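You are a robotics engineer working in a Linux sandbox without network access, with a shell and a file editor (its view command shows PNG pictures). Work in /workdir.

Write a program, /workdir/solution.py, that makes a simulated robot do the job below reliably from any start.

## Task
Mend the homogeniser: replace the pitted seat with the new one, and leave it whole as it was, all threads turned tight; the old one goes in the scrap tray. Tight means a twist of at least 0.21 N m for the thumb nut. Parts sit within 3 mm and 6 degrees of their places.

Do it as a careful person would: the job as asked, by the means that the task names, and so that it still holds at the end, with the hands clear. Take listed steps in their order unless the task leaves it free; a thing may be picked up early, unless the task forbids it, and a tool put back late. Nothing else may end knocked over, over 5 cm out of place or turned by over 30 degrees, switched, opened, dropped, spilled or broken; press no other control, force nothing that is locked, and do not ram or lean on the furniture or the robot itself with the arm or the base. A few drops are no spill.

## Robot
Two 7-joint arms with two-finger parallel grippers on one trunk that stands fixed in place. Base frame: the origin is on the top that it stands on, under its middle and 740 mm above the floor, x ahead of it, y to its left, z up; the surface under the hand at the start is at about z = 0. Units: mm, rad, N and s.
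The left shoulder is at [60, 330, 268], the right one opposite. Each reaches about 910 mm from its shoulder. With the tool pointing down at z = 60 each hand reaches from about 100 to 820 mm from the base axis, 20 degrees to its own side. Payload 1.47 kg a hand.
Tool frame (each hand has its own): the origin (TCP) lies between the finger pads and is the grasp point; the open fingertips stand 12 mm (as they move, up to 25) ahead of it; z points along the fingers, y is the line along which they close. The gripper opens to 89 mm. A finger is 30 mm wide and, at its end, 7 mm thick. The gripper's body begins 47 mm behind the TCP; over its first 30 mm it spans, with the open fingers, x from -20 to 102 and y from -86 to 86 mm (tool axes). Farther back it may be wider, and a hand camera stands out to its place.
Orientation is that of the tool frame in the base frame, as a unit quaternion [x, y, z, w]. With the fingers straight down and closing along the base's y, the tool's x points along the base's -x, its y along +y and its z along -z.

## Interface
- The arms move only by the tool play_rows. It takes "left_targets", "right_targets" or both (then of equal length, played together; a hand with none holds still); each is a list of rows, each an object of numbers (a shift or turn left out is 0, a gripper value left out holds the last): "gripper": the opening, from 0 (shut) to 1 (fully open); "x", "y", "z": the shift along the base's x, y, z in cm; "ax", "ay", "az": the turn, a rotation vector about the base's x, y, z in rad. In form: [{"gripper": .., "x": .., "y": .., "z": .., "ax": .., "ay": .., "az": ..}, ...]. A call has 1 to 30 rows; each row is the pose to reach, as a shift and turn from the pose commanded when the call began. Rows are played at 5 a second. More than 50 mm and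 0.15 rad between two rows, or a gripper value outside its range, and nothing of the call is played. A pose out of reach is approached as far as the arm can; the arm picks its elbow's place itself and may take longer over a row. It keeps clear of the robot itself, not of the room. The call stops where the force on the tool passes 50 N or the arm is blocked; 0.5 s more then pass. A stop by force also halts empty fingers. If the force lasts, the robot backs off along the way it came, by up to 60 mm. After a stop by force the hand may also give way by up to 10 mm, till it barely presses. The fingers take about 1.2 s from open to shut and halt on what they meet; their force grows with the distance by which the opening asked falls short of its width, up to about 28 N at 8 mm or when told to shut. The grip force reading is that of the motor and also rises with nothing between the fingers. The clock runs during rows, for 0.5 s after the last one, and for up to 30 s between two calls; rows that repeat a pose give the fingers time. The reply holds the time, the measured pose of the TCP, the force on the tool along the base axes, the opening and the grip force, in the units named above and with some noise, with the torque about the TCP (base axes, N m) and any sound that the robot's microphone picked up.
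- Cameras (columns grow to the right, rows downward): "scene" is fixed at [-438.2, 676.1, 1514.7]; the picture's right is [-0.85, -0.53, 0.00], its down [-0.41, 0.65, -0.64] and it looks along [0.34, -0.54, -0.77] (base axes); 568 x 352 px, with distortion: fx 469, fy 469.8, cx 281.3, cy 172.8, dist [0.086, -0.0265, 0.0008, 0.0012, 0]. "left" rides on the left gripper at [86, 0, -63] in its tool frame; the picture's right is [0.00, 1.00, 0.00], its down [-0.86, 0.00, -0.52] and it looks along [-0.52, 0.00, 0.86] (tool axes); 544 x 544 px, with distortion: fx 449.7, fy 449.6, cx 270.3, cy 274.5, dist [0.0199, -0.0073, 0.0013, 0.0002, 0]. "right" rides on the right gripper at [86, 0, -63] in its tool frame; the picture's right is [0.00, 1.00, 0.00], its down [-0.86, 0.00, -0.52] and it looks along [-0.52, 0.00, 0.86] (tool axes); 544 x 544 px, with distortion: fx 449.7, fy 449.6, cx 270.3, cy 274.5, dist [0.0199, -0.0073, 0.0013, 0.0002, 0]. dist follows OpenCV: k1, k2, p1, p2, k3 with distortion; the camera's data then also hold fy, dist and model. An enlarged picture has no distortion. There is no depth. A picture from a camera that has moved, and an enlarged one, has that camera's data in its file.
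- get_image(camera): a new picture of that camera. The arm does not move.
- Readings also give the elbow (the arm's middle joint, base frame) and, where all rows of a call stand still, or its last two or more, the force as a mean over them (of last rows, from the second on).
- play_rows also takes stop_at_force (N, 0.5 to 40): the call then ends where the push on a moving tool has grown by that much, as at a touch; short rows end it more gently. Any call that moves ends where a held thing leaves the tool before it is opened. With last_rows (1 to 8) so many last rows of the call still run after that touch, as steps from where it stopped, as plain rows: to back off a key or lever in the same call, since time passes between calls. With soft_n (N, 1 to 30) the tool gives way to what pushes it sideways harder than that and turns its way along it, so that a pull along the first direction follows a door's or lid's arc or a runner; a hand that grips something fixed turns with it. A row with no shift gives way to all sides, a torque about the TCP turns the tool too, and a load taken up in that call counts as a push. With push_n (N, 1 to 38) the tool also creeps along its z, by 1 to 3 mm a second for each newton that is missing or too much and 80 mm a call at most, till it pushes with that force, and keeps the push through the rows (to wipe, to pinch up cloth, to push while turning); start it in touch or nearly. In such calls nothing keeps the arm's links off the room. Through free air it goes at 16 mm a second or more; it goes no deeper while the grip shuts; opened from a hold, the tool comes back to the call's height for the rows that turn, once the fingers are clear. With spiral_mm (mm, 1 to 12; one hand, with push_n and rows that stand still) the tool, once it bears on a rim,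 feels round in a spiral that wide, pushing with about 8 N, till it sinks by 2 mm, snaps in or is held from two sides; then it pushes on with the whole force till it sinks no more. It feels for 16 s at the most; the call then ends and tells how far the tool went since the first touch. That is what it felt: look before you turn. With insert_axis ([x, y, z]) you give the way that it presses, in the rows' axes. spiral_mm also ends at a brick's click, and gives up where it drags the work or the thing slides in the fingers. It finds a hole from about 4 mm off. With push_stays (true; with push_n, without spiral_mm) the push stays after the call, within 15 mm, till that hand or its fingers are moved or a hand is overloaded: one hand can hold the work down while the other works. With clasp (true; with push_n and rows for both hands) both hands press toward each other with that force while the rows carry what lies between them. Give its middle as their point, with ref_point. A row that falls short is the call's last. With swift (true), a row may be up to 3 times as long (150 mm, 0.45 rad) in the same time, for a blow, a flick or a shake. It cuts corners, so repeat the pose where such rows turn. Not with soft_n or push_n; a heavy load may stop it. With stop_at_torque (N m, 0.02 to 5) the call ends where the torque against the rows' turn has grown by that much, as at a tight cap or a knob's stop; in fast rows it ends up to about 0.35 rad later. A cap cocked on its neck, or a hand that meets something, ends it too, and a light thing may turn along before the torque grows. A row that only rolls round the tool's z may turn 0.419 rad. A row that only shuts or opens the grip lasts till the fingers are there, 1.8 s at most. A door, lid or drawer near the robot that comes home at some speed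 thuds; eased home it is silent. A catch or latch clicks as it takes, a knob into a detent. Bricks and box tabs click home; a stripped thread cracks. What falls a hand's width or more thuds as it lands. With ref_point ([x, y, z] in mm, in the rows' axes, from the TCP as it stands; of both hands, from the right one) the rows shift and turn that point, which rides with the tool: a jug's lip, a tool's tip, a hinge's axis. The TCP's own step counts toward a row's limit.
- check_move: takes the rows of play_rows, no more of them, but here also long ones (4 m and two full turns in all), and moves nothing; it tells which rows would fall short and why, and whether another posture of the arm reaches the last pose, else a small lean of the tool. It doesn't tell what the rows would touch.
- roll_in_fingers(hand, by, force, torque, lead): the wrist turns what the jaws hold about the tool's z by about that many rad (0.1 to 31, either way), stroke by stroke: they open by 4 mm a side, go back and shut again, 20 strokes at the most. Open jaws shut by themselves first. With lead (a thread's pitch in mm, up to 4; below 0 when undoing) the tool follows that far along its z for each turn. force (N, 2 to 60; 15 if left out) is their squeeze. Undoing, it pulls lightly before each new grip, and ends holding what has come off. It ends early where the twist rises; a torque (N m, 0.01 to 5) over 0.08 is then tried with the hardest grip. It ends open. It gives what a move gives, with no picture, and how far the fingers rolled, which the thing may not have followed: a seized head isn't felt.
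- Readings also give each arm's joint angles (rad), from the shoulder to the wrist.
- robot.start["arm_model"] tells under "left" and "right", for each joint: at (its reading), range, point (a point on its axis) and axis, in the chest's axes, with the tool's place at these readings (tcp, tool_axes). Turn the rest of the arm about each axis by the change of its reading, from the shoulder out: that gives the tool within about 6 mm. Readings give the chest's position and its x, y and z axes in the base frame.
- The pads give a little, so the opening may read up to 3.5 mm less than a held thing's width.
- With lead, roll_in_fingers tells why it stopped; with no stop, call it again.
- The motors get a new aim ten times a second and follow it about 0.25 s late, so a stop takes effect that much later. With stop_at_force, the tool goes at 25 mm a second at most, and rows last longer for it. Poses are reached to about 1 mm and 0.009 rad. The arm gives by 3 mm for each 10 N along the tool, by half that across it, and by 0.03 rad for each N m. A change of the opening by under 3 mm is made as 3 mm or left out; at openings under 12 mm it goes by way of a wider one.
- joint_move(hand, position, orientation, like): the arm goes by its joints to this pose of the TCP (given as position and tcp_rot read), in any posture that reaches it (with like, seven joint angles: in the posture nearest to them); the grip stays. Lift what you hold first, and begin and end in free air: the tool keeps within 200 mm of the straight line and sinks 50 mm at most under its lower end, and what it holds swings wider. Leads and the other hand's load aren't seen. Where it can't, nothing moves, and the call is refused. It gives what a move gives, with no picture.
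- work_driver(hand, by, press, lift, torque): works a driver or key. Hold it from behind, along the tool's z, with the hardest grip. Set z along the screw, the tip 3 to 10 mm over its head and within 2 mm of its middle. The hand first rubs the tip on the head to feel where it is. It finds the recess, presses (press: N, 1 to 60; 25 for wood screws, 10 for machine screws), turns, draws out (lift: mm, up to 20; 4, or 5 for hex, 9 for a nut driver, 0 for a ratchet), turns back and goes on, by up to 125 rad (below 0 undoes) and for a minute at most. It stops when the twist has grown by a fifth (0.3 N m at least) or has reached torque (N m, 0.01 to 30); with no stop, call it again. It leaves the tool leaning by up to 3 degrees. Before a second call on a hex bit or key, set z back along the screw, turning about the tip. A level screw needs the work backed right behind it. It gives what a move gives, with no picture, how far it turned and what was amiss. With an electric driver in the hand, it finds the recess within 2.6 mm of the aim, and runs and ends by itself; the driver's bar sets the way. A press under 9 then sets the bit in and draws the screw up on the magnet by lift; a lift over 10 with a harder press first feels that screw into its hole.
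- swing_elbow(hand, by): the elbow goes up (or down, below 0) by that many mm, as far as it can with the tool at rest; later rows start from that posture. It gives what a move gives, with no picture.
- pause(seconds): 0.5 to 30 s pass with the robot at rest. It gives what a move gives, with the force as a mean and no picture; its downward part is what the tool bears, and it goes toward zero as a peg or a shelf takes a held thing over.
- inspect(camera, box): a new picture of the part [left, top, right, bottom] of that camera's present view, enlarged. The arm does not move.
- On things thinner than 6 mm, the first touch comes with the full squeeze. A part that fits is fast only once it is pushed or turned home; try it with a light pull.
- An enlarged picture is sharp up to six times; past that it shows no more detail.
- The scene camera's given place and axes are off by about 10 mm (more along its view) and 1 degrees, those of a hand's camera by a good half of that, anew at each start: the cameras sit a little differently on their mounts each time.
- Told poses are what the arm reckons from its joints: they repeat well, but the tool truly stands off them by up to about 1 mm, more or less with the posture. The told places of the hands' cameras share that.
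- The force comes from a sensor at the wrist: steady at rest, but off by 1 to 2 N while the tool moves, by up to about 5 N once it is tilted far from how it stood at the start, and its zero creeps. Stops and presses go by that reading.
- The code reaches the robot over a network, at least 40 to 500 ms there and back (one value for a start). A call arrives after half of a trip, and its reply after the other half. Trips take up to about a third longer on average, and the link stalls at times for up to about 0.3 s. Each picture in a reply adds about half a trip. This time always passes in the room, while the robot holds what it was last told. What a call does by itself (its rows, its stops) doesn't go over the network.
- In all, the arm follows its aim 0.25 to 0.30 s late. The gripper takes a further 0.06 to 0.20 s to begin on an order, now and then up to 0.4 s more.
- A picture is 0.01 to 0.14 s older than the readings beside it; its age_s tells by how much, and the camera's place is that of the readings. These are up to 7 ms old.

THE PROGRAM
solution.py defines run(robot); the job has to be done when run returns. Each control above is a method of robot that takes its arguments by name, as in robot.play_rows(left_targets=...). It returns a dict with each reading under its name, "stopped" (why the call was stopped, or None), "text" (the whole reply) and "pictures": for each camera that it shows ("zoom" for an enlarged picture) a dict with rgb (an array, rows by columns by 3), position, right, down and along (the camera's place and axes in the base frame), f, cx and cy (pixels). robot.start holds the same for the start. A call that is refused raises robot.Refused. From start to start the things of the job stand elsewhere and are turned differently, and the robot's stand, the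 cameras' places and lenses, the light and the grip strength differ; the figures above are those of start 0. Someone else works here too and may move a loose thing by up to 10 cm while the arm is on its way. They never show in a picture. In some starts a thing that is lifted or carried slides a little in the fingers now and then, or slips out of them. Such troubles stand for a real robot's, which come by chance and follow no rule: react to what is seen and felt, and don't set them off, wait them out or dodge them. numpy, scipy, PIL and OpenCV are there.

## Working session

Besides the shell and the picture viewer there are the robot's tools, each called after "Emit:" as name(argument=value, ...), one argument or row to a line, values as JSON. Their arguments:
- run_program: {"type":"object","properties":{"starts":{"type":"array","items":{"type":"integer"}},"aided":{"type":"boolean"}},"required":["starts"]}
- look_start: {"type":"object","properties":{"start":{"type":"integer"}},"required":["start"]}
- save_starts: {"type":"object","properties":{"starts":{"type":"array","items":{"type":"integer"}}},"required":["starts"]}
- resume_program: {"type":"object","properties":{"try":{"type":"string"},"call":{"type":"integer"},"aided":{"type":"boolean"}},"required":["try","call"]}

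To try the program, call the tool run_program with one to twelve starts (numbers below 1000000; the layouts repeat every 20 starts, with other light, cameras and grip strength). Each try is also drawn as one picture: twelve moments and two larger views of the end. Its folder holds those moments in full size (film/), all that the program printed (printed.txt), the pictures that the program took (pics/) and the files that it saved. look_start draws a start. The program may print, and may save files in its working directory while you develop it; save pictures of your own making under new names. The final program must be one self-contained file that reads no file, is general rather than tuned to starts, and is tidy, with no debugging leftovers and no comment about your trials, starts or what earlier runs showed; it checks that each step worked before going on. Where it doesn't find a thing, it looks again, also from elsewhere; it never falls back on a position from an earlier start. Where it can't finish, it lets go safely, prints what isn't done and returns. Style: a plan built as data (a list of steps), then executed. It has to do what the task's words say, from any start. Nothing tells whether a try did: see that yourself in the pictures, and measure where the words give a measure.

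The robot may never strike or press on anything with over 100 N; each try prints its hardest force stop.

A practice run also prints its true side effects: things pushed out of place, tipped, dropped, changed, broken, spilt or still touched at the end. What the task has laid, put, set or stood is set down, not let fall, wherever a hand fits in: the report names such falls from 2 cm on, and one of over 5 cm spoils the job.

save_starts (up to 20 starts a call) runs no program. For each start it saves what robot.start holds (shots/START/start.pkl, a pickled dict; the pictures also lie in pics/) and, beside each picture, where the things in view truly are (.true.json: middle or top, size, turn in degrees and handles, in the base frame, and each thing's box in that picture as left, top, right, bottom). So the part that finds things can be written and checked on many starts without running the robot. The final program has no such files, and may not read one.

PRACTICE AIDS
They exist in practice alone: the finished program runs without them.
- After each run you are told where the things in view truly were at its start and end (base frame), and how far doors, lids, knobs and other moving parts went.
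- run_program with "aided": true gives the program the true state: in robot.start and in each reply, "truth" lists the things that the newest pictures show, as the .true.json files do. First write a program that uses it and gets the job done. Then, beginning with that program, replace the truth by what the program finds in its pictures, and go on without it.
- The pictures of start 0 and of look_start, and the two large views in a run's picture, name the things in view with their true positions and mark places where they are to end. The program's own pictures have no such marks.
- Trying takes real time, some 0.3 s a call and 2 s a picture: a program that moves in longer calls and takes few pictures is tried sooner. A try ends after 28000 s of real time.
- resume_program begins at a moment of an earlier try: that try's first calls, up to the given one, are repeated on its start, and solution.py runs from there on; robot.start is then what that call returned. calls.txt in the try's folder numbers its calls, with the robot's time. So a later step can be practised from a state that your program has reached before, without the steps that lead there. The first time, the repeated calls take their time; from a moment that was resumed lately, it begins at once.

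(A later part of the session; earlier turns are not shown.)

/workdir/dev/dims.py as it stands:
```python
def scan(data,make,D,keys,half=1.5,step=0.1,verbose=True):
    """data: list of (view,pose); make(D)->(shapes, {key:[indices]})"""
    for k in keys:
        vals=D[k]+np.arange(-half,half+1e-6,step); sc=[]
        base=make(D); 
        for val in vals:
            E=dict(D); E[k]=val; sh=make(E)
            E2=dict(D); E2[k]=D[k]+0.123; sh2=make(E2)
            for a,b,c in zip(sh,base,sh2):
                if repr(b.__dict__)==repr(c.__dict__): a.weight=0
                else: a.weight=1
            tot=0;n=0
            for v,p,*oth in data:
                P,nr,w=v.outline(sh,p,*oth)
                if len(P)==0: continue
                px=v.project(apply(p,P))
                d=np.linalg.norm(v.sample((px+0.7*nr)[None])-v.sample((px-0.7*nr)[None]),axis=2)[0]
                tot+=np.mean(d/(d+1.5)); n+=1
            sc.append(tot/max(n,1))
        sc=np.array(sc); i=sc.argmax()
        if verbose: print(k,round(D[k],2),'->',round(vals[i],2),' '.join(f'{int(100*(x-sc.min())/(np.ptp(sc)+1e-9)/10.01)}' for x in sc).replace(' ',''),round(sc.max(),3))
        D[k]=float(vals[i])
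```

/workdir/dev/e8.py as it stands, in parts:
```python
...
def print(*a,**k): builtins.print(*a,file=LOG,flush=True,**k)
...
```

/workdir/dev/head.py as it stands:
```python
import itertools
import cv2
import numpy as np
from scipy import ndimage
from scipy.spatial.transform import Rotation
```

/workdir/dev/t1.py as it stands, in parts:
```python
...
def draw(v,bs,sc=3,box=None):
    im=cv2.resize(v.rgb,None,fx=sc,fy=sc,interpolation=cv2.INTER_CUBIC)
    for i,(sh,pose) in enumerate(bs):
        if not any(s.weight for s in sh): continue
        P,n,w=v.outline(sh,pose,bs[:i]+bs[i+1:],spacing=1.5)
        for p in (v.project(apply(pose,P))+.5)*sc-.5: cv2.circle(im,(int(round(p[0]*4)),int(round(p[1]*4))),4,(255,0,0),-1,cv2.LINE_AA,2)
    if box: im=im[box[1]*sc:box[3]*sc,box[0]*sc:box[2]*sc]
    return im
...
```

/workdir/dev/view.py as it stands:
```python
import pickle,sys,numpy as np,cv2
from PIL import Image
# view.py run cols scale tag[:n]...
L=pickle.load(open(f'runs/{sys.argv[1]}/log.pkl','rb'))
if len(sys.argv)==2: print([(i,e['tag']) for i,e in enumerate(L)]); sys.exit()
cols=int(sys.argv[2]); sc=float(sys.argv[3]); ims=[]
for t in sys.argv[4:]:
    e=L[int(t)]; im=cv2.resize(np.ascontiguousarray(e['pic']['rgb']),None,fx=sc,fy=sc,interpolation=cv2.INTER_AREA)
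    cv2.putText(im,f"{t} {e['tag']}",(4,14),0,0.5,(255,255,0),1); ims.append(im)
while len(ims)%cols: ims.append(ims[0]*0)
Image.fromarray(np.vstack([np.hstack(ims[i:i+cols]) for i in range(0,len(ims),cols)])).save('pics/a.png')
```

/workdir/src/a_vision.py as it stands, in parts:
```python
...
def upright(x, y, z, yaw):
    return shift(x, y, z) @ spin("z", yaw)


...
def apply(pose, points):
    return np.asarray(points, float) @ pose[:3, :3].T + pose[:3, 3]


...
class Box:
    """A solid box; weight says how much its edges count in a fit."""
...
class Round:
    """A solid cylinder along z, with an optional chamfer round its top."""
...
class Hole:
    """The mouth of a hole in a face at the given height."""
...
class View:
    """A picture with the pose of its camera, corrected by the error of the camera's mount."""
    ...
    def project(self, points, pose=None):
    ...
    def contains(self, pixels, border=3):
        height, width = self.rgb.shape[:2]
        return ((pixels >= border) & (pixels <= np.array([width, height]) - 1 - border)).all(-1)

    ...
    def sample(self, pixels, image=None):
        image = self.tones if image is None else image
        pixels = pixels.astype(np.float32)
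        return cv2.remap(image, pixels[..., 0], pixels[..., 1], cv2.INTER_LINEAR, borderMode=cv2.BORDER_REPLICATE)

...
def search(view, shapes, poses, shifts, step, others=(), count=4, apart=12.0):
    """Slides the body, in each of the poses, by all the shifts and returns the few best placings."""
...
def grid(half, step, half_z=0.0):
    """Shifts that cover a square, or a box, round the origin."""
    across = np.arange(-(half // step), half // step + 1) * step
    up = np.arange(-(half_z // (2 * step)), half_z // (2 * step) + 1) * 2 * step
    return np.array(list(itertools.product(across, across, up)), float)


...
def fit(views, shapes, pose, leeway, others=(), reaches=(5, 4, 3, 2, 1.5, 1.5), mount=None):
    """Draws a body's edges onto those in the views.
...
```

```bash
cd /workdir && for s in 6 1; do sed 's/  */ /g; s/\[30.0, 30.0, 17.0\]//' runs/012_start$s/log.txt | grep -v " grip r\| end r" | awk '/thumb nut|homog/{printf "%s |", substr($0,1,52); next} {print}' | cut -c1-520; echo; echo; done
```

```text
16.0 move r p=[222.1, -162.0, 133.1] e=[-179.89 0.11 0. ] F=[0.0, -0.1, 0.2] T=[0.02, 0.0, 0.0] gap=44.4 gf=0.1 
17.0 pause r p=[222.6, -161.5, 132.9] e=[-179.89 0.23 0. ] F=[0.0, 0.0, 0.3] T=[0.0, -0.01, 0.0] gap=44.4 gf=0.2 
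 thumb nut [224.0, -81.0, 114.0] -91.0 0 [106.0, 123 | thumb nut [222.0, -161.0, 114.0] -91.0 0 [106.0, 12 |undo
0.5:-0.30 1.7:-0.22 2.9:-0.24 3.8:-0.25 5.2:-0.24 6.2:-0.24 7.6:-0.24 8.8:-0.21 10.1:-0.17 11.1:-0.18 12.4:-0.20 13.6:-0.17 14.5:-0.16 15.7:-0.17 16.9:-0.13 18.1:-0.11 19.2:-0.17 20.3:-0.15 21.7:-0.12 22.7:-0.13 24.0:-0.10 25.0:-0.12 26.2:-0.06 27.2:-0.07 28.6:-0.05 
 thumb nut [224.0, -81.0, 114.0] -91.0 0 [106.0, 123 | thumb nut [222.0, -161.0, 114.0] -67.0 0 [106.0, 12 | homogeniser block [223.0, -121.0, 61.0] -91.0 0 [0. |34.3:-0.01 39.8:-0.01 45.8:-0.02 51.4:-0.01 57.4:-0.01 62.9:-0.01 
 thumb nut [224.0, -81.0, 114.0] -91.0 0 [106.0, 123 | thumb nut [222.0, -161.0, 115.0] -33.0 0 [106.0, 12 | homogeniser block [223.0, -121.0, 61.0] -91.0 0 [0. |tighten
60.2:0.03 57.5:0.03 54.5:0.01 51.8:0.03 48.7:0.02 46.1:0.02 43.3:0.02 40.2:0.01 37.3:0.03 34.4:0.02 31.7:0.04 29.0:0.08 26.2:0.11 23.1:0.15 20.4:0.18 17.5:0.18 15.1:0.20 11.9:0.29 9.4:0.31 
 thumb nut [224.0, -81.0, 114.0] -91.0 0 [106.0, 123 | thumb nut [222.0, -161.0, 114.0] -86.0 0 [106.0, 12 | homogeniser block [223.0, -121.0, 61.0] -91.0 0 [0. |hold
9.3:0.25 9.3:0.24 9.2:0.18 9.2:0.18 
 thumb nut [224.0, -81.0, 114.0] -91.0 0 [106.0, 123 | thumb nut [222.0, -161.0, 114.0] -86.0 0 [106.0, 12 | homogeniser block [223.0, -121.0, 61.0] -91.0 0 [0. |regrip
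8.6:0.24 8.1:0.27 7.6:0.29 7.0:0.25 6.5:0.26 5.7:0.31 5.3:0.29 4.7:0.26 4.2:0.26 3.7:0.35 
 thumb nut [224.0, -81.0, 114.0] -91.0 0 [106.0, 123 | thumb nut [222.0, -161.0, 114.0] -91.0 0 [106.0, 12 | homogeniser block [223.0, -121.0, 61.0] -91.0 0 [0. |undo
3.1:-0.20 3.7:-0.26 4.2:-0.26 4.8:-0.26 5.4:-0.26 6.0:-0.27 6.5:-0.26 7.1:-0.28 7.7:-0.29 8.3:-0.26 8.9:-0.23 9.5:-0.21 10.1:-0.24 10.8:-0.20 
 thumb nut [224.0, -81.0, 114.0] -91.0 0 [106.0, 123 | thumb nut [222.0, -161.0, 114.0] -89.0 0 [106.0, 12 | homogeniser block [223.0, -121.0, 61.0] -91.0 0 [0. |22.3:-0.10 33.5:-0.21 45.2:0.00 
 thumb nut [224.0, -81.0, 114.0] -91.0 0 [106.0, 123 | thumb nut [222.0, -161.0, 114.0] -66.0 0 [106.0, 12 | homogeniser block [223.0, -121.0, 61.0] -91.0 0 [0. |guarded 0.05 rows
121.8 guarded r p=[222.5, -161.1, 132.4] e=[-138.16 -0.07 -0.15] F=[-0.4, 0.0, 0.5] T=[-0.05, -0.02, -0.12] gap=28.0 gf=27.7 stopped in row 3 (right hand): the torque grew by the amount 
41.9:-0.08 41.9:-0.06 
 thumb nut [224.0, -81.0, 114.0] -91.0 0 [106.0, 123 | thumb nut [222.0, -161.0, 114.0] -69.0 0 [106.0, 12 | homogeniser block [223.0, -121.0, 61.0] -91.0 0 [0. |42.5:-0.10 43.0:-0.09 43.5:-0.08 44.0:-0.08 44.8:-0.07 45.2:-0.06 45.9:-0.06 46.4:-0.05 47.0:-0.03 47.6:-0.03 48.2:0.04 48.7:-0.02 49.4:-0.03 49.9:-0.02 
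 thumb nut [224.0, -81.0, 114.0] -91.0 0 [106.0, 123 | thumb nut [222.0, -161.0, 114.0] -61.0 0 [106.0, 12 | homogeniser block [223.0, -121.0, 61.0] -91.0 0 [0. |67.2:0.03 84.6:0.03 101.8:0.03 118.9:0.01 
 thumb nut [224.0, -81.0, 114.0] -91.0 0 [106.0, 123 | thumb nut [222.0, -161.0, 115.0] 7.0 0 [106.0, 123. | homogeniser block [223.0, -121.0, 61.0] -91.0 0 [0. |fast rows
150.1 fast r p=[222.6, -161.1, 132.2] e=[-146.17 -0.15 -0.29] F=[0.2, 0.7, 0.1] T=[-0.12, 0.0, -0.21] gap=27.6 gf=27.9 stopped in row 5 (right hand): the torque grew by the amount 
33.8:-0.19 33.9:-0.12 
 thumb nut [224.0, -81.0, 114.0] -91.0 0 [106.0, 123 | thumb nut [222.0, -161.0, 114.0] -79.0 0 [106.0, 12 | homogeniser block [223.0, -121.0, 61.0] -91.0 0 [0. |overtighten
32.7:0.21 31.2:0.19 29.3:0.18 27.7:0.29 25.9:0.25 24.4:0.25 22.5:0.27 20.7:0.26 19.9:0.66 17.8:0.62 16.3:0.63 14.2:0.57 12.9:0.49 10.9:0.49 9.2:0.51 7.2:0.45 5.7:0.47 3.9:0.41 2.1:0.37 0.3:0.37 -1.6:0.36 -3.1:0.33 -4.9:0.26 -6.8:0.28 -8.3:0.25 -10.2:0.21 -11.9:0.20 -13.7:0.14 -15.6:0.16 -17.2:0.10 
 thumb nut [224.0, -81.0, 114.0] -91.0 0 [106.0, 123 | thumb nut [222.0, -161.0, 114.0] -91.0 0 [106.0, 12 | homogeniser block [223.0, -121.0, 61.0] -91.0 0 [0. | thumb nut [224.0, -81.0, 114.0] -91.0 0 [106.0, 123 | thumb nut [222.0, -161.0, 114.0] -91.0 0 [106.0, 12 | yoke [223.0, -121.0, 100.0] -92.0 0 [94.0, 106.0] [106.0, 26.0, 12.0]


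16.8 move r p=[308.5, -153.3, 132.7] e=[179.89 -0.11 -0.11] F=[-0.3, 0.0, 0.1] T=[0.0, -0.05, -0.01] gap=44.0 gf=0.0 
17.9 pause r p=[308.6, -153.3, 132.9] e=[179.89 -0. -0.11] F=[-0.1, 0.0, -0.3] T=[0.01, -0.02, -0.01] gap=44.0 gf=0.1 
 thumb nut [287.0, -77.0, 114.0] -74.0 0 [106.0, 123 | thumb nut [309.0, -153.0, 114.0] -74.0 0 [106.0, 12 |undo
0.3:-0.29 1.7:-0.28 2.7:-0.31 4.0:-0.19 5.0:-0.30 6.2:-0.26 7.6:-0.19 8.7:-0.27 9.9:-0.24 10.9:-0.24 12.1:-0.21 13.2:-0.21 14.4:-0.17 15.7:-0.15 17.0:-0.16 18.2:-0.13 19.2:-0.13 20.5:-0.12 21.4:-0.10 23.0:-0.08 23.8:-0.05 25.0:-0.07 26.1:-0.05 27.3:-0.05 28.5:-0.04 
 thumb nut [287.0, -77.0, 114.0] -74.0 0 [106.0, 123 | thumb nut [309.0, -153.0, 114.0] -44.0 0 [106.0, 12 | homogeniser block [298.0, -115.0, 61.0] -74.0 0 [0. |34.4:-0.01 40.1:-0.03 45.8:-0.01 51.7:-0.02 57.2:-0.03 62.9:0.00 
 thumb nut [287.0, -77.0, 114.0] -74.0 0 [106.0, 123 | thumb nut [309.0, -153.0, 115.0] -10.0 0 [106.0, 12 | homogeniser block [298.0, -115.0, 61.0] -74.0 0 [0. |tighten
60.1:0.00 57.4:0.01 54.6:-0.03 51.8:0.00 48.8:0.01 45.9:0.00 43.0:0.01 40.2:0.02 37.4:0.02 34.4:0.02 31.7:0.02 29.0:0.00 26.0:0.02 23.3:0.05 20.3:0.08 17.4:0.10 14.6:0.10 11.9:0.17 9.1:0.18 6.1:0.21 3.4:0.26 0.7:0.27 -2.2:0.25 -5.0:0.32 
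 thumb nut [287.0, -77.0, 114.0] -74.0 0 [106.0, 123 | thumb nut [309.0, -153.0, 114.0] -74.0 0 [106.0, 12 | homogeniser block [298.0, -115.0, 61.0] -74.0 0 [0. |hold
-5.0:0.26 -5.2:0.26 -5.3:0.18 -5.3:0.19 
 thumb nut [287.0, -77.0, 114.0] -74.0 0 [106.0, 123 | thumb nut [309.0, -153.0, 114.0] -74.0 0 [106.0, 12 | homogeniser block [298.0, -115.0, 61.0] -74.0 0 [0. |regrip
-5.6:0.26 -5.8:0.45 
 thumb nut [287.0, -77.0, 114.0] -74.0 0 [106.0, 123 | thumb nut [309.0, -153.0, 114.0] -74.0 0 [106.0, 12 | homogeniser block [298.0, -115.0, 61.0] -74.0 0 [0. |undo
-6.8:-0.24 -6.3:-0.29 -5.5:-0.30 -5.0:-0.25 -4.4:-0.26 -3.7:-0.24 -3.2:-0.31 -2.6:-0.28 -1.9:-0.28 -1.5:-0.26 -0.9:-0.29 -0.3:-0.25 0.2:-0.23 0.8:-0.28 
 thumb nut [287.0, -77.0, 114.0] -74.0 0 [106.0, 123 | thumb nut [309.0, -153.0, 114.0] -66.0 0 [106.0, 12 | homogeniser block [298.0, -115.0, 61.0] -74.0 0 [0. |12.5:-0.12 24.2:-0.03 35.6:0.02 
 thumb nut [287.0, -77.0, 114.0] -74.0 0 [106.0, 123 | thumb nut [309.0, -153.0, 115.0] -32.0 0 [106.0, 12 | homogeniser block [298.0, -115.0, 61.0] -74.0 0 [0. |guarded 0.05 rows
132.5 guarded r p=[308.5, -153.8, 133.1] e=[-166.67 0.13 -0.1 ] F=[-0.4, 0.4, 0.5] T=[-0.05, -0.07, -0.14] gap=27.6 gf=28.1 stopped in row 9 (right hand): the torque grew by the amount 
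13.3:-0.10 13.4:-0.06 
 thumb nut [287.0, -77.0, 114.0] -74.0 0 [106.0, 123 | thumb nut [309.0, -153.0, 114.0] -54.0 0 [106.0, 12 | homogeniser block [298.0, -115.0, 61.0] -74.0 0 [0. |13.8:-0.13 14.4:-0.11 15.2:-0.10 15.6:-0.11 16.3:-0.10 16.8:-0.09 17.4:-0.07 17.9:-0.07 18.3:-0.08 19.3:-0.05 19.7:-0.06 20.1:-0.05 20.8:-0.04 21.4:-0.04 
 thumb nut [287.0, -77.0, 114.0] -74.0 0 [106.0, 123 | thumb nut [309.0, -153.0, 114.0] -46.0 0 [106.0, 12 | homogeniser block [298.0, -115.0, 61.0] -74.0 0 [0. |38.9:0.02 55.7:0.02 73.0:0.02 90.1:-0.03 
 thumb nut [287.0, -77.0, 114.0] -74.0 0 [106.0, 123 | thumb nut [309.0, -153.0, 115.0] 23.0 0 [106.0, 123 | homogeniser block [298.0, -115.0, 61.0] -74.0 0 [0. |fast rows
164.3 fast r p=[308.3, -153.6, 132.9] e=[-167.26 0.03 -0.23] F=[-0.3, -0.1, 0.4] T=[-0.05, -0.06, -0.12] gap=27.6 gf=27.5 stopped in row 4 (right hand): the torque grew by the amount 
12.7:-0.12 12.7:-0.12 
 thumb nut [287.0, -77.0, 114.0] -74.0 0 [106.0, 123 | thumb nut [309.0, -153.0, 114.0] -55.0 0 [106.0, 12 | homogeniser block [298.0, -115.0, 61.0] -74.0 0 [0. |overtighten
11.5:0.14 9.8:0.17 8.0:0.18 6.3:0.19 4.8:0.24 2.6:0.20 1.3:0.24 -0.5:0.26 -2.3:0.28 -3.8:0.23 -5.6:0.23 -6.7:0.48 -8.1:0.73 -10.1:0.64 -12.1:0.57 -13.7:0.54 -15.7:0.41 -17.4:0.51 -19.0:0.54 -20.6:0.49 -22.5:0.45 -24.3:0.41 -26.0:0.41 -27.8:0.37 -29.1:0.33 -31.2:0.33 -33.1:0.23 -34.7:0.24 -36.5:0.25 -38.3:0.23 
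 thumb nut [287.0, -77.0, 114.0] -74.0 0 [106.0, 123 | thumb nut [309.0, -154.0, 114.0] -74.0 0 [106.0, 12 | homogeniser block [298.0, -115.0, 61.0] -74.0 0 [0. | thumb nut [287.0, -77.0, 114.0] -74.0 0 [106.0, 123 | thumb nut [309.0, -154.0, 114.0] -74.0 0 [106.0, 12 | yoke [297.0, -115.0, 100.0] -74.0 0 [94.0, 106.0] [106.0, 26.0, 12.0]
```

```bash
cd /workdir && python3 - <<'EOF'
import pickle,numpy as np
L=pickle.load(open('runs/011_start2/log.pkl','rb'))
p=L[10]['pic']; print({k:(v if k!='rgb' else v.shape) for k,v in p.items()})
print({k:v for k,v in L[10]['read'].items()})
for i,e in enumerate(L):
    if i>34 and i%3==0: print(i,e['tag'],e['read'][e['hand']+'_position'],end='; ')
EOF
python3 dev/view.py 011_start2 3 1 40 42 47 48 55 71
```

```text
{'position': array([ 267.8, -192.2,  242. ]), 'right': array([-0.9045,  0.4265, -0.006 ]), 'down': array([0.3606, 0.7724, 0.5229]), 'along': array([ 0.2276,  0.4709, -0.8524]), 'f': 449.7, 'cx': 270.3, 'cy': 274.5, 'fy': 449.6, 'dist': array([ 0.0199, -0.0073,  0.0013,  0.0002,  0.    ]), 'model': 'radial', 'age_s': 0.031, 'rgb': (544, 544, 3)}
{'stopped': None, 'time': 286.2, 'left_position': [329.9, 559.9, 379.3], 'left_tcp_rot': [1.0, -0.002, 0.002, 0.0], 'left_contact_force': [-0.4, 0.4, -0.4], 'left_ft_torque': [-0.05, -0.05, 0.0], 'left_finger_gap': 88.9, 'left_grip_force': 0.1, 'left_joint angles': [-0.276, -0.431, -0.325, 2.0, -0.131, 1.552, -0.574], 'left_elbow': [-18.9, 325.0, 555.1], 'right_position': [305.9, -113.9, 180.3], 'right_tcp_rot': [-0.535, 0.845, -0.001, 0.005], 'right_contact_force': [0.2, 0.5, 0.2], 'right_ft_torque': [-0.07, 0.03, -0.02], 'right_finger_gap': 29.2, 'right_grip_force': 27.7, 'right_joint angles': [1.836, -0.831, -0.984, 2.559, -0.723, 1.222, -2.939], 'right_elbow': [153.9, -508.9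, 486.9], "right joints allow a turn about the tool's z of": [6.283, -0.349], 'chest position': [0.1, 0.1, 268.1], 'chest axes': [[1.0, 0.0, 0.0], [0.0, 1.0, 0.0], [0.0, 0.0, 1.0]]}
36 new above pocket [288.7, -149.7, 78.7]; 39 new in [234.4, -38.3, 87.8]; 42 fetched valve guide [215.7, -13.2, 180.3]; 45 aligned valve guide [217.7, -11.7, 165.4]; 48 above parked yoke [279.7, 39.8, 96.4]; 51 aligned yoke [217.3, -13.5, 151.9]; 54 yoke seated [215.9, -13.0, 180.3]; 57 nut above [196.6, -47.1, 154.0]; 60 nut on [310.2, -195.9, 130.2]; 63 nut turned [310.2, -195.9, 128.9]; 66 nut turned [310.0, -195.6, 122.3]; 69 above parked thumb nut [279.8, -320.1, 97.6]; 72 aligned thumb nut [237.0, 20.7, 154.1]; 75 nut turned [236.7, 20.8, 146.3]; 78 nut tight [237.3, 20.4, 200.2]; 
```

View /workdir/pics/a.png

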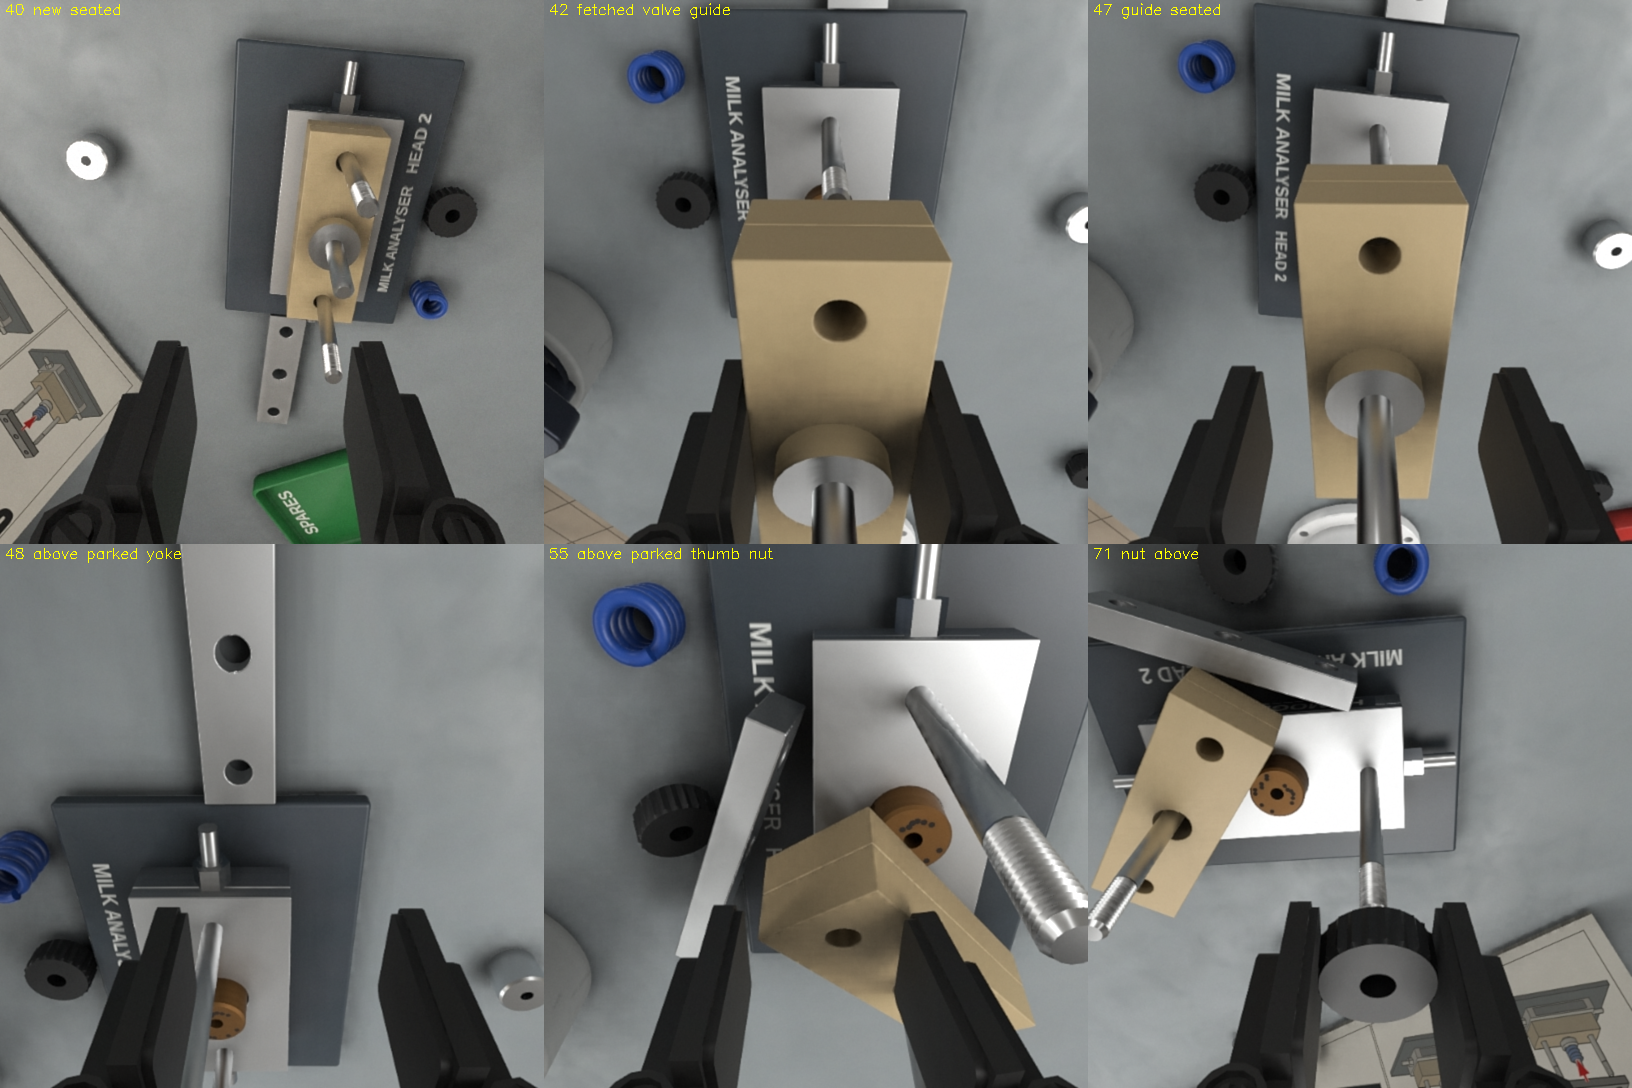

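```bash
cd /workdir && rm dev/fits.pkl && cat > dev/t4.py <<'EOF'
__name__='x'
exec(open('dev/t1.py').read()); exec(open('dev/dims.py').read())
def make(d):
    return [Box(d['pl'],d['pw'],0,d['ph']),Box(d['bl'],d['bw'],d['ph'],d['bt']),*[Round(d['sr'],d['bt'],d['sh'],x) for x in (-40,40)],*[Round(d['tr'],d['sh'],d['st'],x,chamfer=d['ch']) for x in (-40,40)],Hole(d['pr'],d['bt'])]
D=dict(pl=170,pw=120,ph=8,bl=112,bw=60,bt=30,sr=3.8,sh=100,tr=4,st=121,ch=1.2,pr=12.5)
data=[]
for s in (1,6,16):
    L=pickle.load(open(f'runs/011_start{s}/log.pkl','rb'))
    for e in L:
        if e['tag'] in ('above old','old held','new above block','new seated'):
            t=e['truth']['homogeniser block'][0]; v=View(e['pic']); sh=make(D)
            c=search(v,sh,[upright(*t['centre'][:2],0,t['yaw'])],grid(14,2,9),2,count=1)
            p,q,_=fit([v],sh,c[0],(5,5,5,1,1,1),reaches=(6,5,4,3,2,1.5,1.5)); data.append([v,p]); print(round(q,2),end=' ')
for it in range(3):
    scan(data,make,D,list(D),half=2 if it==0 else .8,step=.25 if it==0 else .1,verbose=it==2)
    for e in data: e[1],q,_=fit([e[0]],make(D),e[1],(5,5,5,1,1,1),reaches=(2,1.5,1.5))
Image.fromarray(np.hstack([draw(data[i][0],[(make(D),data[i][1])],3,(150,0,400,420)) for i in (1,10)])).save('pics/a.png')
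EOF
python3 dev/t4.py
```

```text
0.84 0.75 0.8 0.79 0.79 0.78 0.75 0.82 0.82 0.69 0.8 0.8 pl 169.9 -> 169.9 02457899999876544 0.392
pw 120.6 -> 120.5 24678999998765310 0.393
ph 8.25 -> 8.35 02357889999998754 0.483
bl 111.35 -> 111.45 02457899999987653 0.613
bw 59.9 -> 59.9 02356789999998876 0.613
bt 29.15 -> 29.05 35789999998875420 0.494
sr 3.9 -> 3.9 24567899999875320 0.449
sh 100.35 -> 100.15 35667899988754210 0.42
tr 3.9 -> 3.9 34567899998753210 0.347
st 120.95 -> 121.05 01346788999999876 0.348
ch 0.9 -> 0.9 55555679999864310 0.348
pr 12.5 -> 12.5 01356899999875431 0.413
```

View /workdir/pics/a.png

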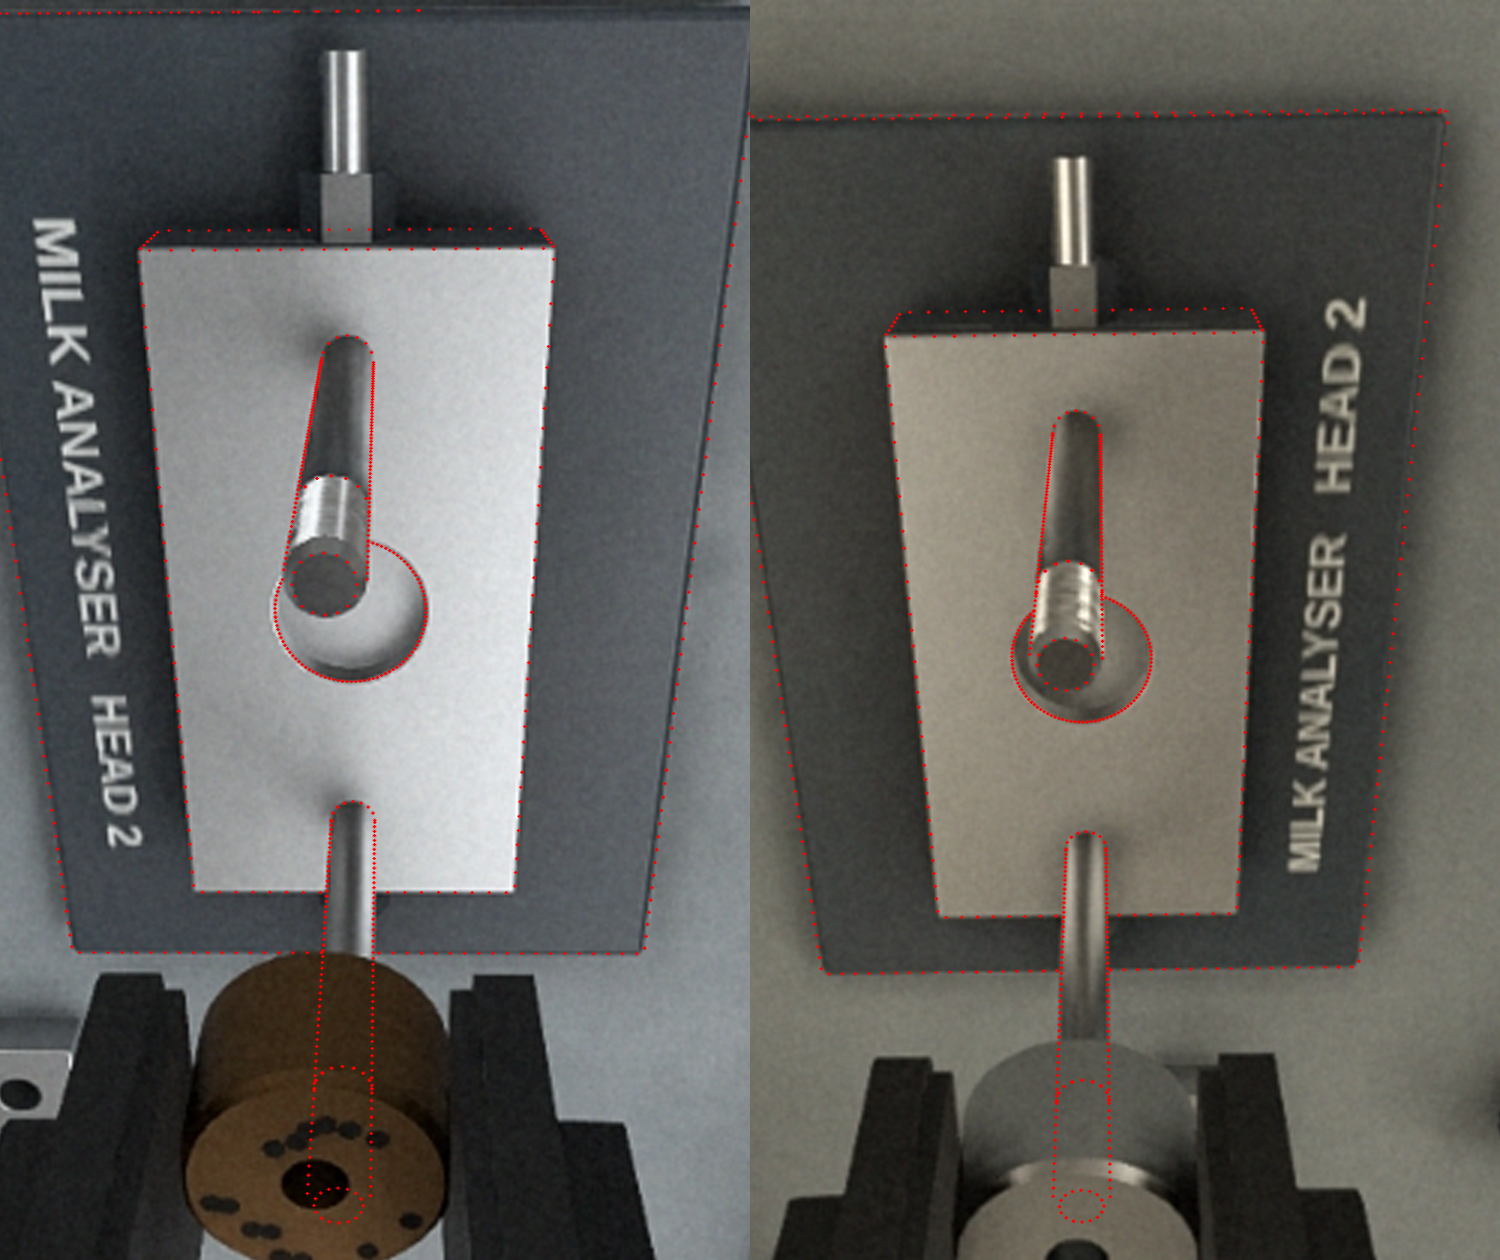

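```bash
cd /workdir && cat > dev/t5.py <<'EOF'
__name__='x'
exec(open('dev/t1.py').read())
import glob,collections
S=collections.defaultdict(list); tops=[]
for f in sorted(glob.glob('runs/009_*/log.pkl')+glob.glob('runs/011_*/log.pkl')):
    L=pickle.load(open(f,'rb')); white={}
    for e in L:
        if e['tag']=='survey':
            v=View(e['pic']); G=np.array([[x,y,0] for x in range(100,420,8) for y in range(-400,400,8)],float); px=v.project(G); ok=v.contains(px)&(px[:,1]<340)
            white.setdefault(e['hand'],[]).append(v.sample(px[ok][None],v.rgb)[0])
    white={h:np.median(np.vstack(w),0) for h,w in white.items()}
    print(f[5:17],white['left'],white['right'],end=' | ')
    for e in L:
        v=View(e['pic']); w=white[e['hand']]
        def add(n,P):
            px=v.project(np.array(P,float)); ok=v.contains(px)&(px[:,1]<335)
            if ok.any():
                c=np.log((v.sample(px[ok][None],cv2.blur(v.rgb,(3,3)))[0]+4.)/(w+4.)); S[n]+= [np.median(np.c_[c[:,0]-c[:,1],c[:,2]-c[:,1],c[:,1]],0)]
        tr=e['truth']; ring=lambda r:np.array([[r*np.cos(a),r*np.sin(a),0] for a in np.arange(0,6.2,.5)])
        if e['tag']=='survey':
            for n in ('scrap tray','spares tray'):
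                if n in tr: add(n,np.array(tr[n][0]['centre'])+ring(35))
            if 'wipes pack' in tr: add('wipes',np.array(tr['wipes pack'][0]['centre'])+ring(25))
            if 'leaflet' in tr: add('leaflet',np.array(tr['leaflet'][0]['centre'])+ring(40))
        if e['tag'] in('cal','above nut'):
            t=tr['homogeniser block'][0]; T=upright(*t['centre'][:2],0,t['yaw']); add('plate',apply(T,[[x,y,8] for x in (-75,75) for y in (-50,50)]))
        if 'start2' in f: continue
        if e['tag']=='above parked thumb nut':
            p=e['read']['right_position']; add('nut',np.array([p[0],p[1],14])+ring(7))
        if e['tag']=='above parked valve guide':
            t=tr['valve guide'][0]; T=upright(*t['centre'][:2],0,t['yaw']); add('guide',apply(T,[[x,y,28] for x in (-25,25) for y in (-10,10)])); add('spring',apply(T,[[0,0,45]]))
        if e['tag']=='scrapped': add('old',np.array(tr['pitted seat'][0]['centre'])+ring(5))
print()
for n,v in S.items(): v=np.array(v); print(n,len(v),v.min(0),np.median(v,0),v.max(0))
EOF
python3 dev/t5.py
```

```text
009_start10/ [144.  142.  131.5] [150. 152. 142.] | 009_start12/ [117. 118. 119.] [140. 142. 142.] | 009_start14/ [152.  163.  164.5] [184. 174. 171.] | 009_start15/ [119. 121. 117.] [127. 126. 124.] | 009_start17/ [130. 138. 141.] [111. 115. 116.] | 009_start3/l [124. 132. 136.] [117. 130. 140.] | 009_start5/l [118. 115. 109.] [117. 122. 122.] | 009_start9/l [122. 120. 110.] [130. 121. 109.] | 011_start1/l [115. 126. 131.] [121. 125. 128.] | 011_start16/ [104. 103.  93.] [127. 127. 116.] | 011_start2/l [111. 113. 110.] [120. 124. 124.] | 011_start6/l [109. 109. 107.] [122. 126. 126.] | 
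spares tray 24 [-0.88 -0.62 -0.39] [-0.72 -0.55 -0.16] [-0.58 -0.47 -0.09]
scrap tray 17 [ 0.99 -0.13 -0.95] [ 1.09 -0.11 -0.82] [ 1.18 -0.08 -0.7 ]
wipes 7 [-0.39 -0.12 -0.06] [-0.13 -0.06  0.17] [ 0.01 -0.05  0.25]
leaflet 16 [ 0.05 -0.07  0.04] [ 0.05 -0.06  0.13] [ 0.07 -0.05  0.35]
plate 72 [-0.08 -0.   -0.79] [-0.02  0.05 -0.6 ] [ 0.02  0.09 -0.28]
old 3 [ 0.33 -0.48 -0.75] [ 0.35 -0.48 -0.58] [ 0.37 -0.47 -0.53]
guide 3 [ 0.14 -0.27 -0.09] [ 0.15 -0.26  0.05] [ 0.16 -0.25  0.06]
spring 3 [-0.26  0.42 -1.2 ] [-0.25  0.5  -0.81] [-0.17  0.53 -0.62]
nut 6 [ 0.02 -0.02 -1.24] [ 0.03 -0.   -0.91] [ 0.05  0.   -0.6 ]
```

```bash
cd /workdir && cat > dev/t6.py <<'EOF'
__name__='x'
exec(open('dev/t1.py').read())
import glob
out=[]
for f in [f'runs/009_start{s}/log.pkl' for s in (10,12,14,15,17)]+['runs/011_start16/log.pkl']:
    L=[e for e in pickle.load(open(f,'rb')) if e['tag']=='survey']; white={}
    for e in L:
        v=View(e['pic']); G=np.array([[x,y,0] for x in range(100,420,8) for y in range(-400,400,8)],float); px=v.project(G); ok=v.contains(px)&(px[:,1]<340)
        white.setdefault(e['hand'],[]).append(v.sample(px[ok][None],v.rgb)[0])
    white={h:np.median(np.vstack(w),0) for h,w in white.items()}
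    X,Y=np.meshgrid(np.arange(700,-100,-4.),np.arange(900,-900,-4.),indexing='ij'); G=np.dstack([X,Y,0*X])
    mos=np.zeros(X.shape+(3,)); n=np.zeros(X.shape); free=np.zeros(X.shape,bool)
    for e in L:
        v=View(e['pic']); px=v.project(G); ok=v.contains(px)
        c=np.log((cv2.GaussianBlur(v.rgb.astype(np.float32),(0,0),2)+4)/(white[e['hand']]+4).astype(np.float32))
        a,b,l=c[...,0]-c[...,1],c[...,2]-c[...,1],c[...,1]
        busy=cv2.GaussianBlur(np.hypot(cv2.Sobel(l,cv2.CV_32F,1,0),cv2.Sobel(l,cv2.CV_32F,0,1))/8,(0,0),2)
        m=(abs(a)<0.035)&(abs(b)<0.035)&(abs(a-b)<0.05)&(l>-0.4)&(l<0.35)&(busy<0.012)
        m=ndimage.binary_opening(m,iterations=6)
        free|=ok&(v.sample(px,m.astype(np.float32))>.5)
        col=v.sample(px,v.rgb); ok&=col.sum(2)>110; mos[ok]+=col[ok]; n+=ok
    mos/=np.maximum(n,1)[...,None]; m2=mos.copy(); m2[free]=m2[free]*.5+[0,100,0]
    out.append(np.hstack([mos,m2]).astype(np.uint8))
Image.fromarray(np.vstack([np.hstack(out[i:i+2]) for i in (0,2,4)])).save('pics/a.png')
EOF
python3 dev/t6.py
```

```text
(no output)
```

View /workdir/pics/a.png

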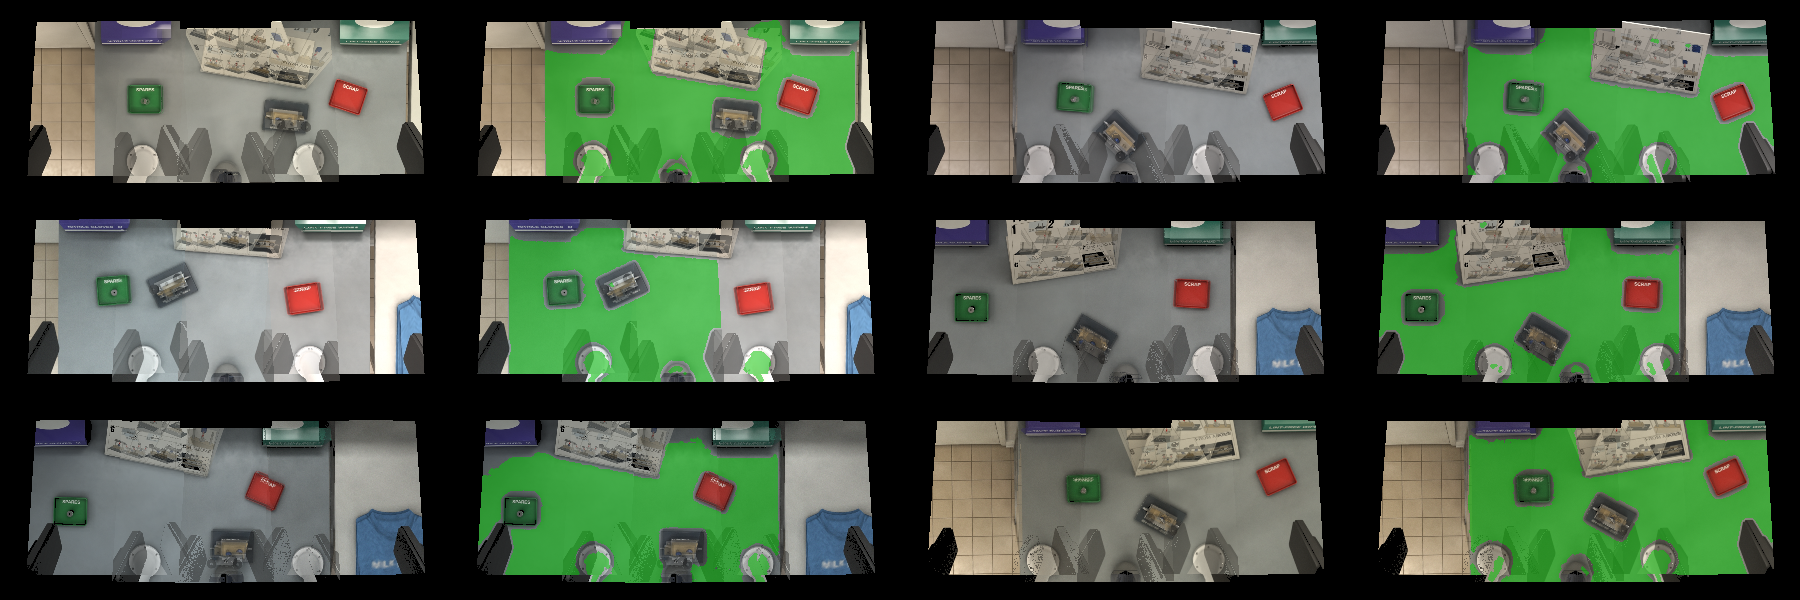

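```bash
cd /workdir && cat > dev/t7.py <<'EOF'
__name__='x'
exec(open('dev/t1.py').read())
for f in ['runs/009_start14/log.pkl','runs/009_start17/log.pkl','runs/011_start16/log.pkl']:
    L=pickle.load(open(f,'rb'))
    for h in ('left','right'):
      print(f[5:16],h,end=' ')
      for e in [e for e in L if e['hand']==h][:40:1 if len(L)<20 else 3]:
        l=np.log(cv2.GaussianBlur(e['pic']['rgb'].astype(np.float32),(0,0),2)+4)
        busy=cv2.GaussianBlur(np.hypot(cv2.Sobel(l[...,1],cv2.CV_32F,1,0),cv2.Sobel(l[...,1],cv2.CV_32F,0,1))/8,(0,0),2)
        lab,n=ndimage.label(ndimage.binary_opening(busy<0.008,iterations=4)&(l[...,1]>4.2)); k=np.bincount(lab.ravel())[1:].argmax()+1
        print(np.median(e['pic']['rgb'][lab==k],0).astype(int),end=' ')
      print()
EOF
python3 dev/t7.py
```

```text
009_start14 left [142 151 152] [162 174 176] [135 146 148] [155 167 169] [144 155 156] [152 163 165] 
009_start14 right [176 176 173] [188 187 184] [168 167 164] [144 144 142] [176 175 172] [147 147 145] 
009_start17 left [114 123 125] [131 141 144] [122 130 133] [122 131 134] [120 129 132] [119 128 131] 
009_start17 right [164 164 158] [111 117 118] [124 131 133] [126 132 134] [130 137 139] [111 117 119] 
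011_start16 left [109 108  98] [98 97 88] [115 114 104] [110 109  99] 
011_start16 right [130 130 119] [112 112 102] [114 115 105] [129 129 118] [117 115 105] [112 113 103] [126 126 115] [118 117 107] [124 124 114] [135 135 123] [116 117 106] [116 116 106] [113 114 104] [113 113 103] 
```

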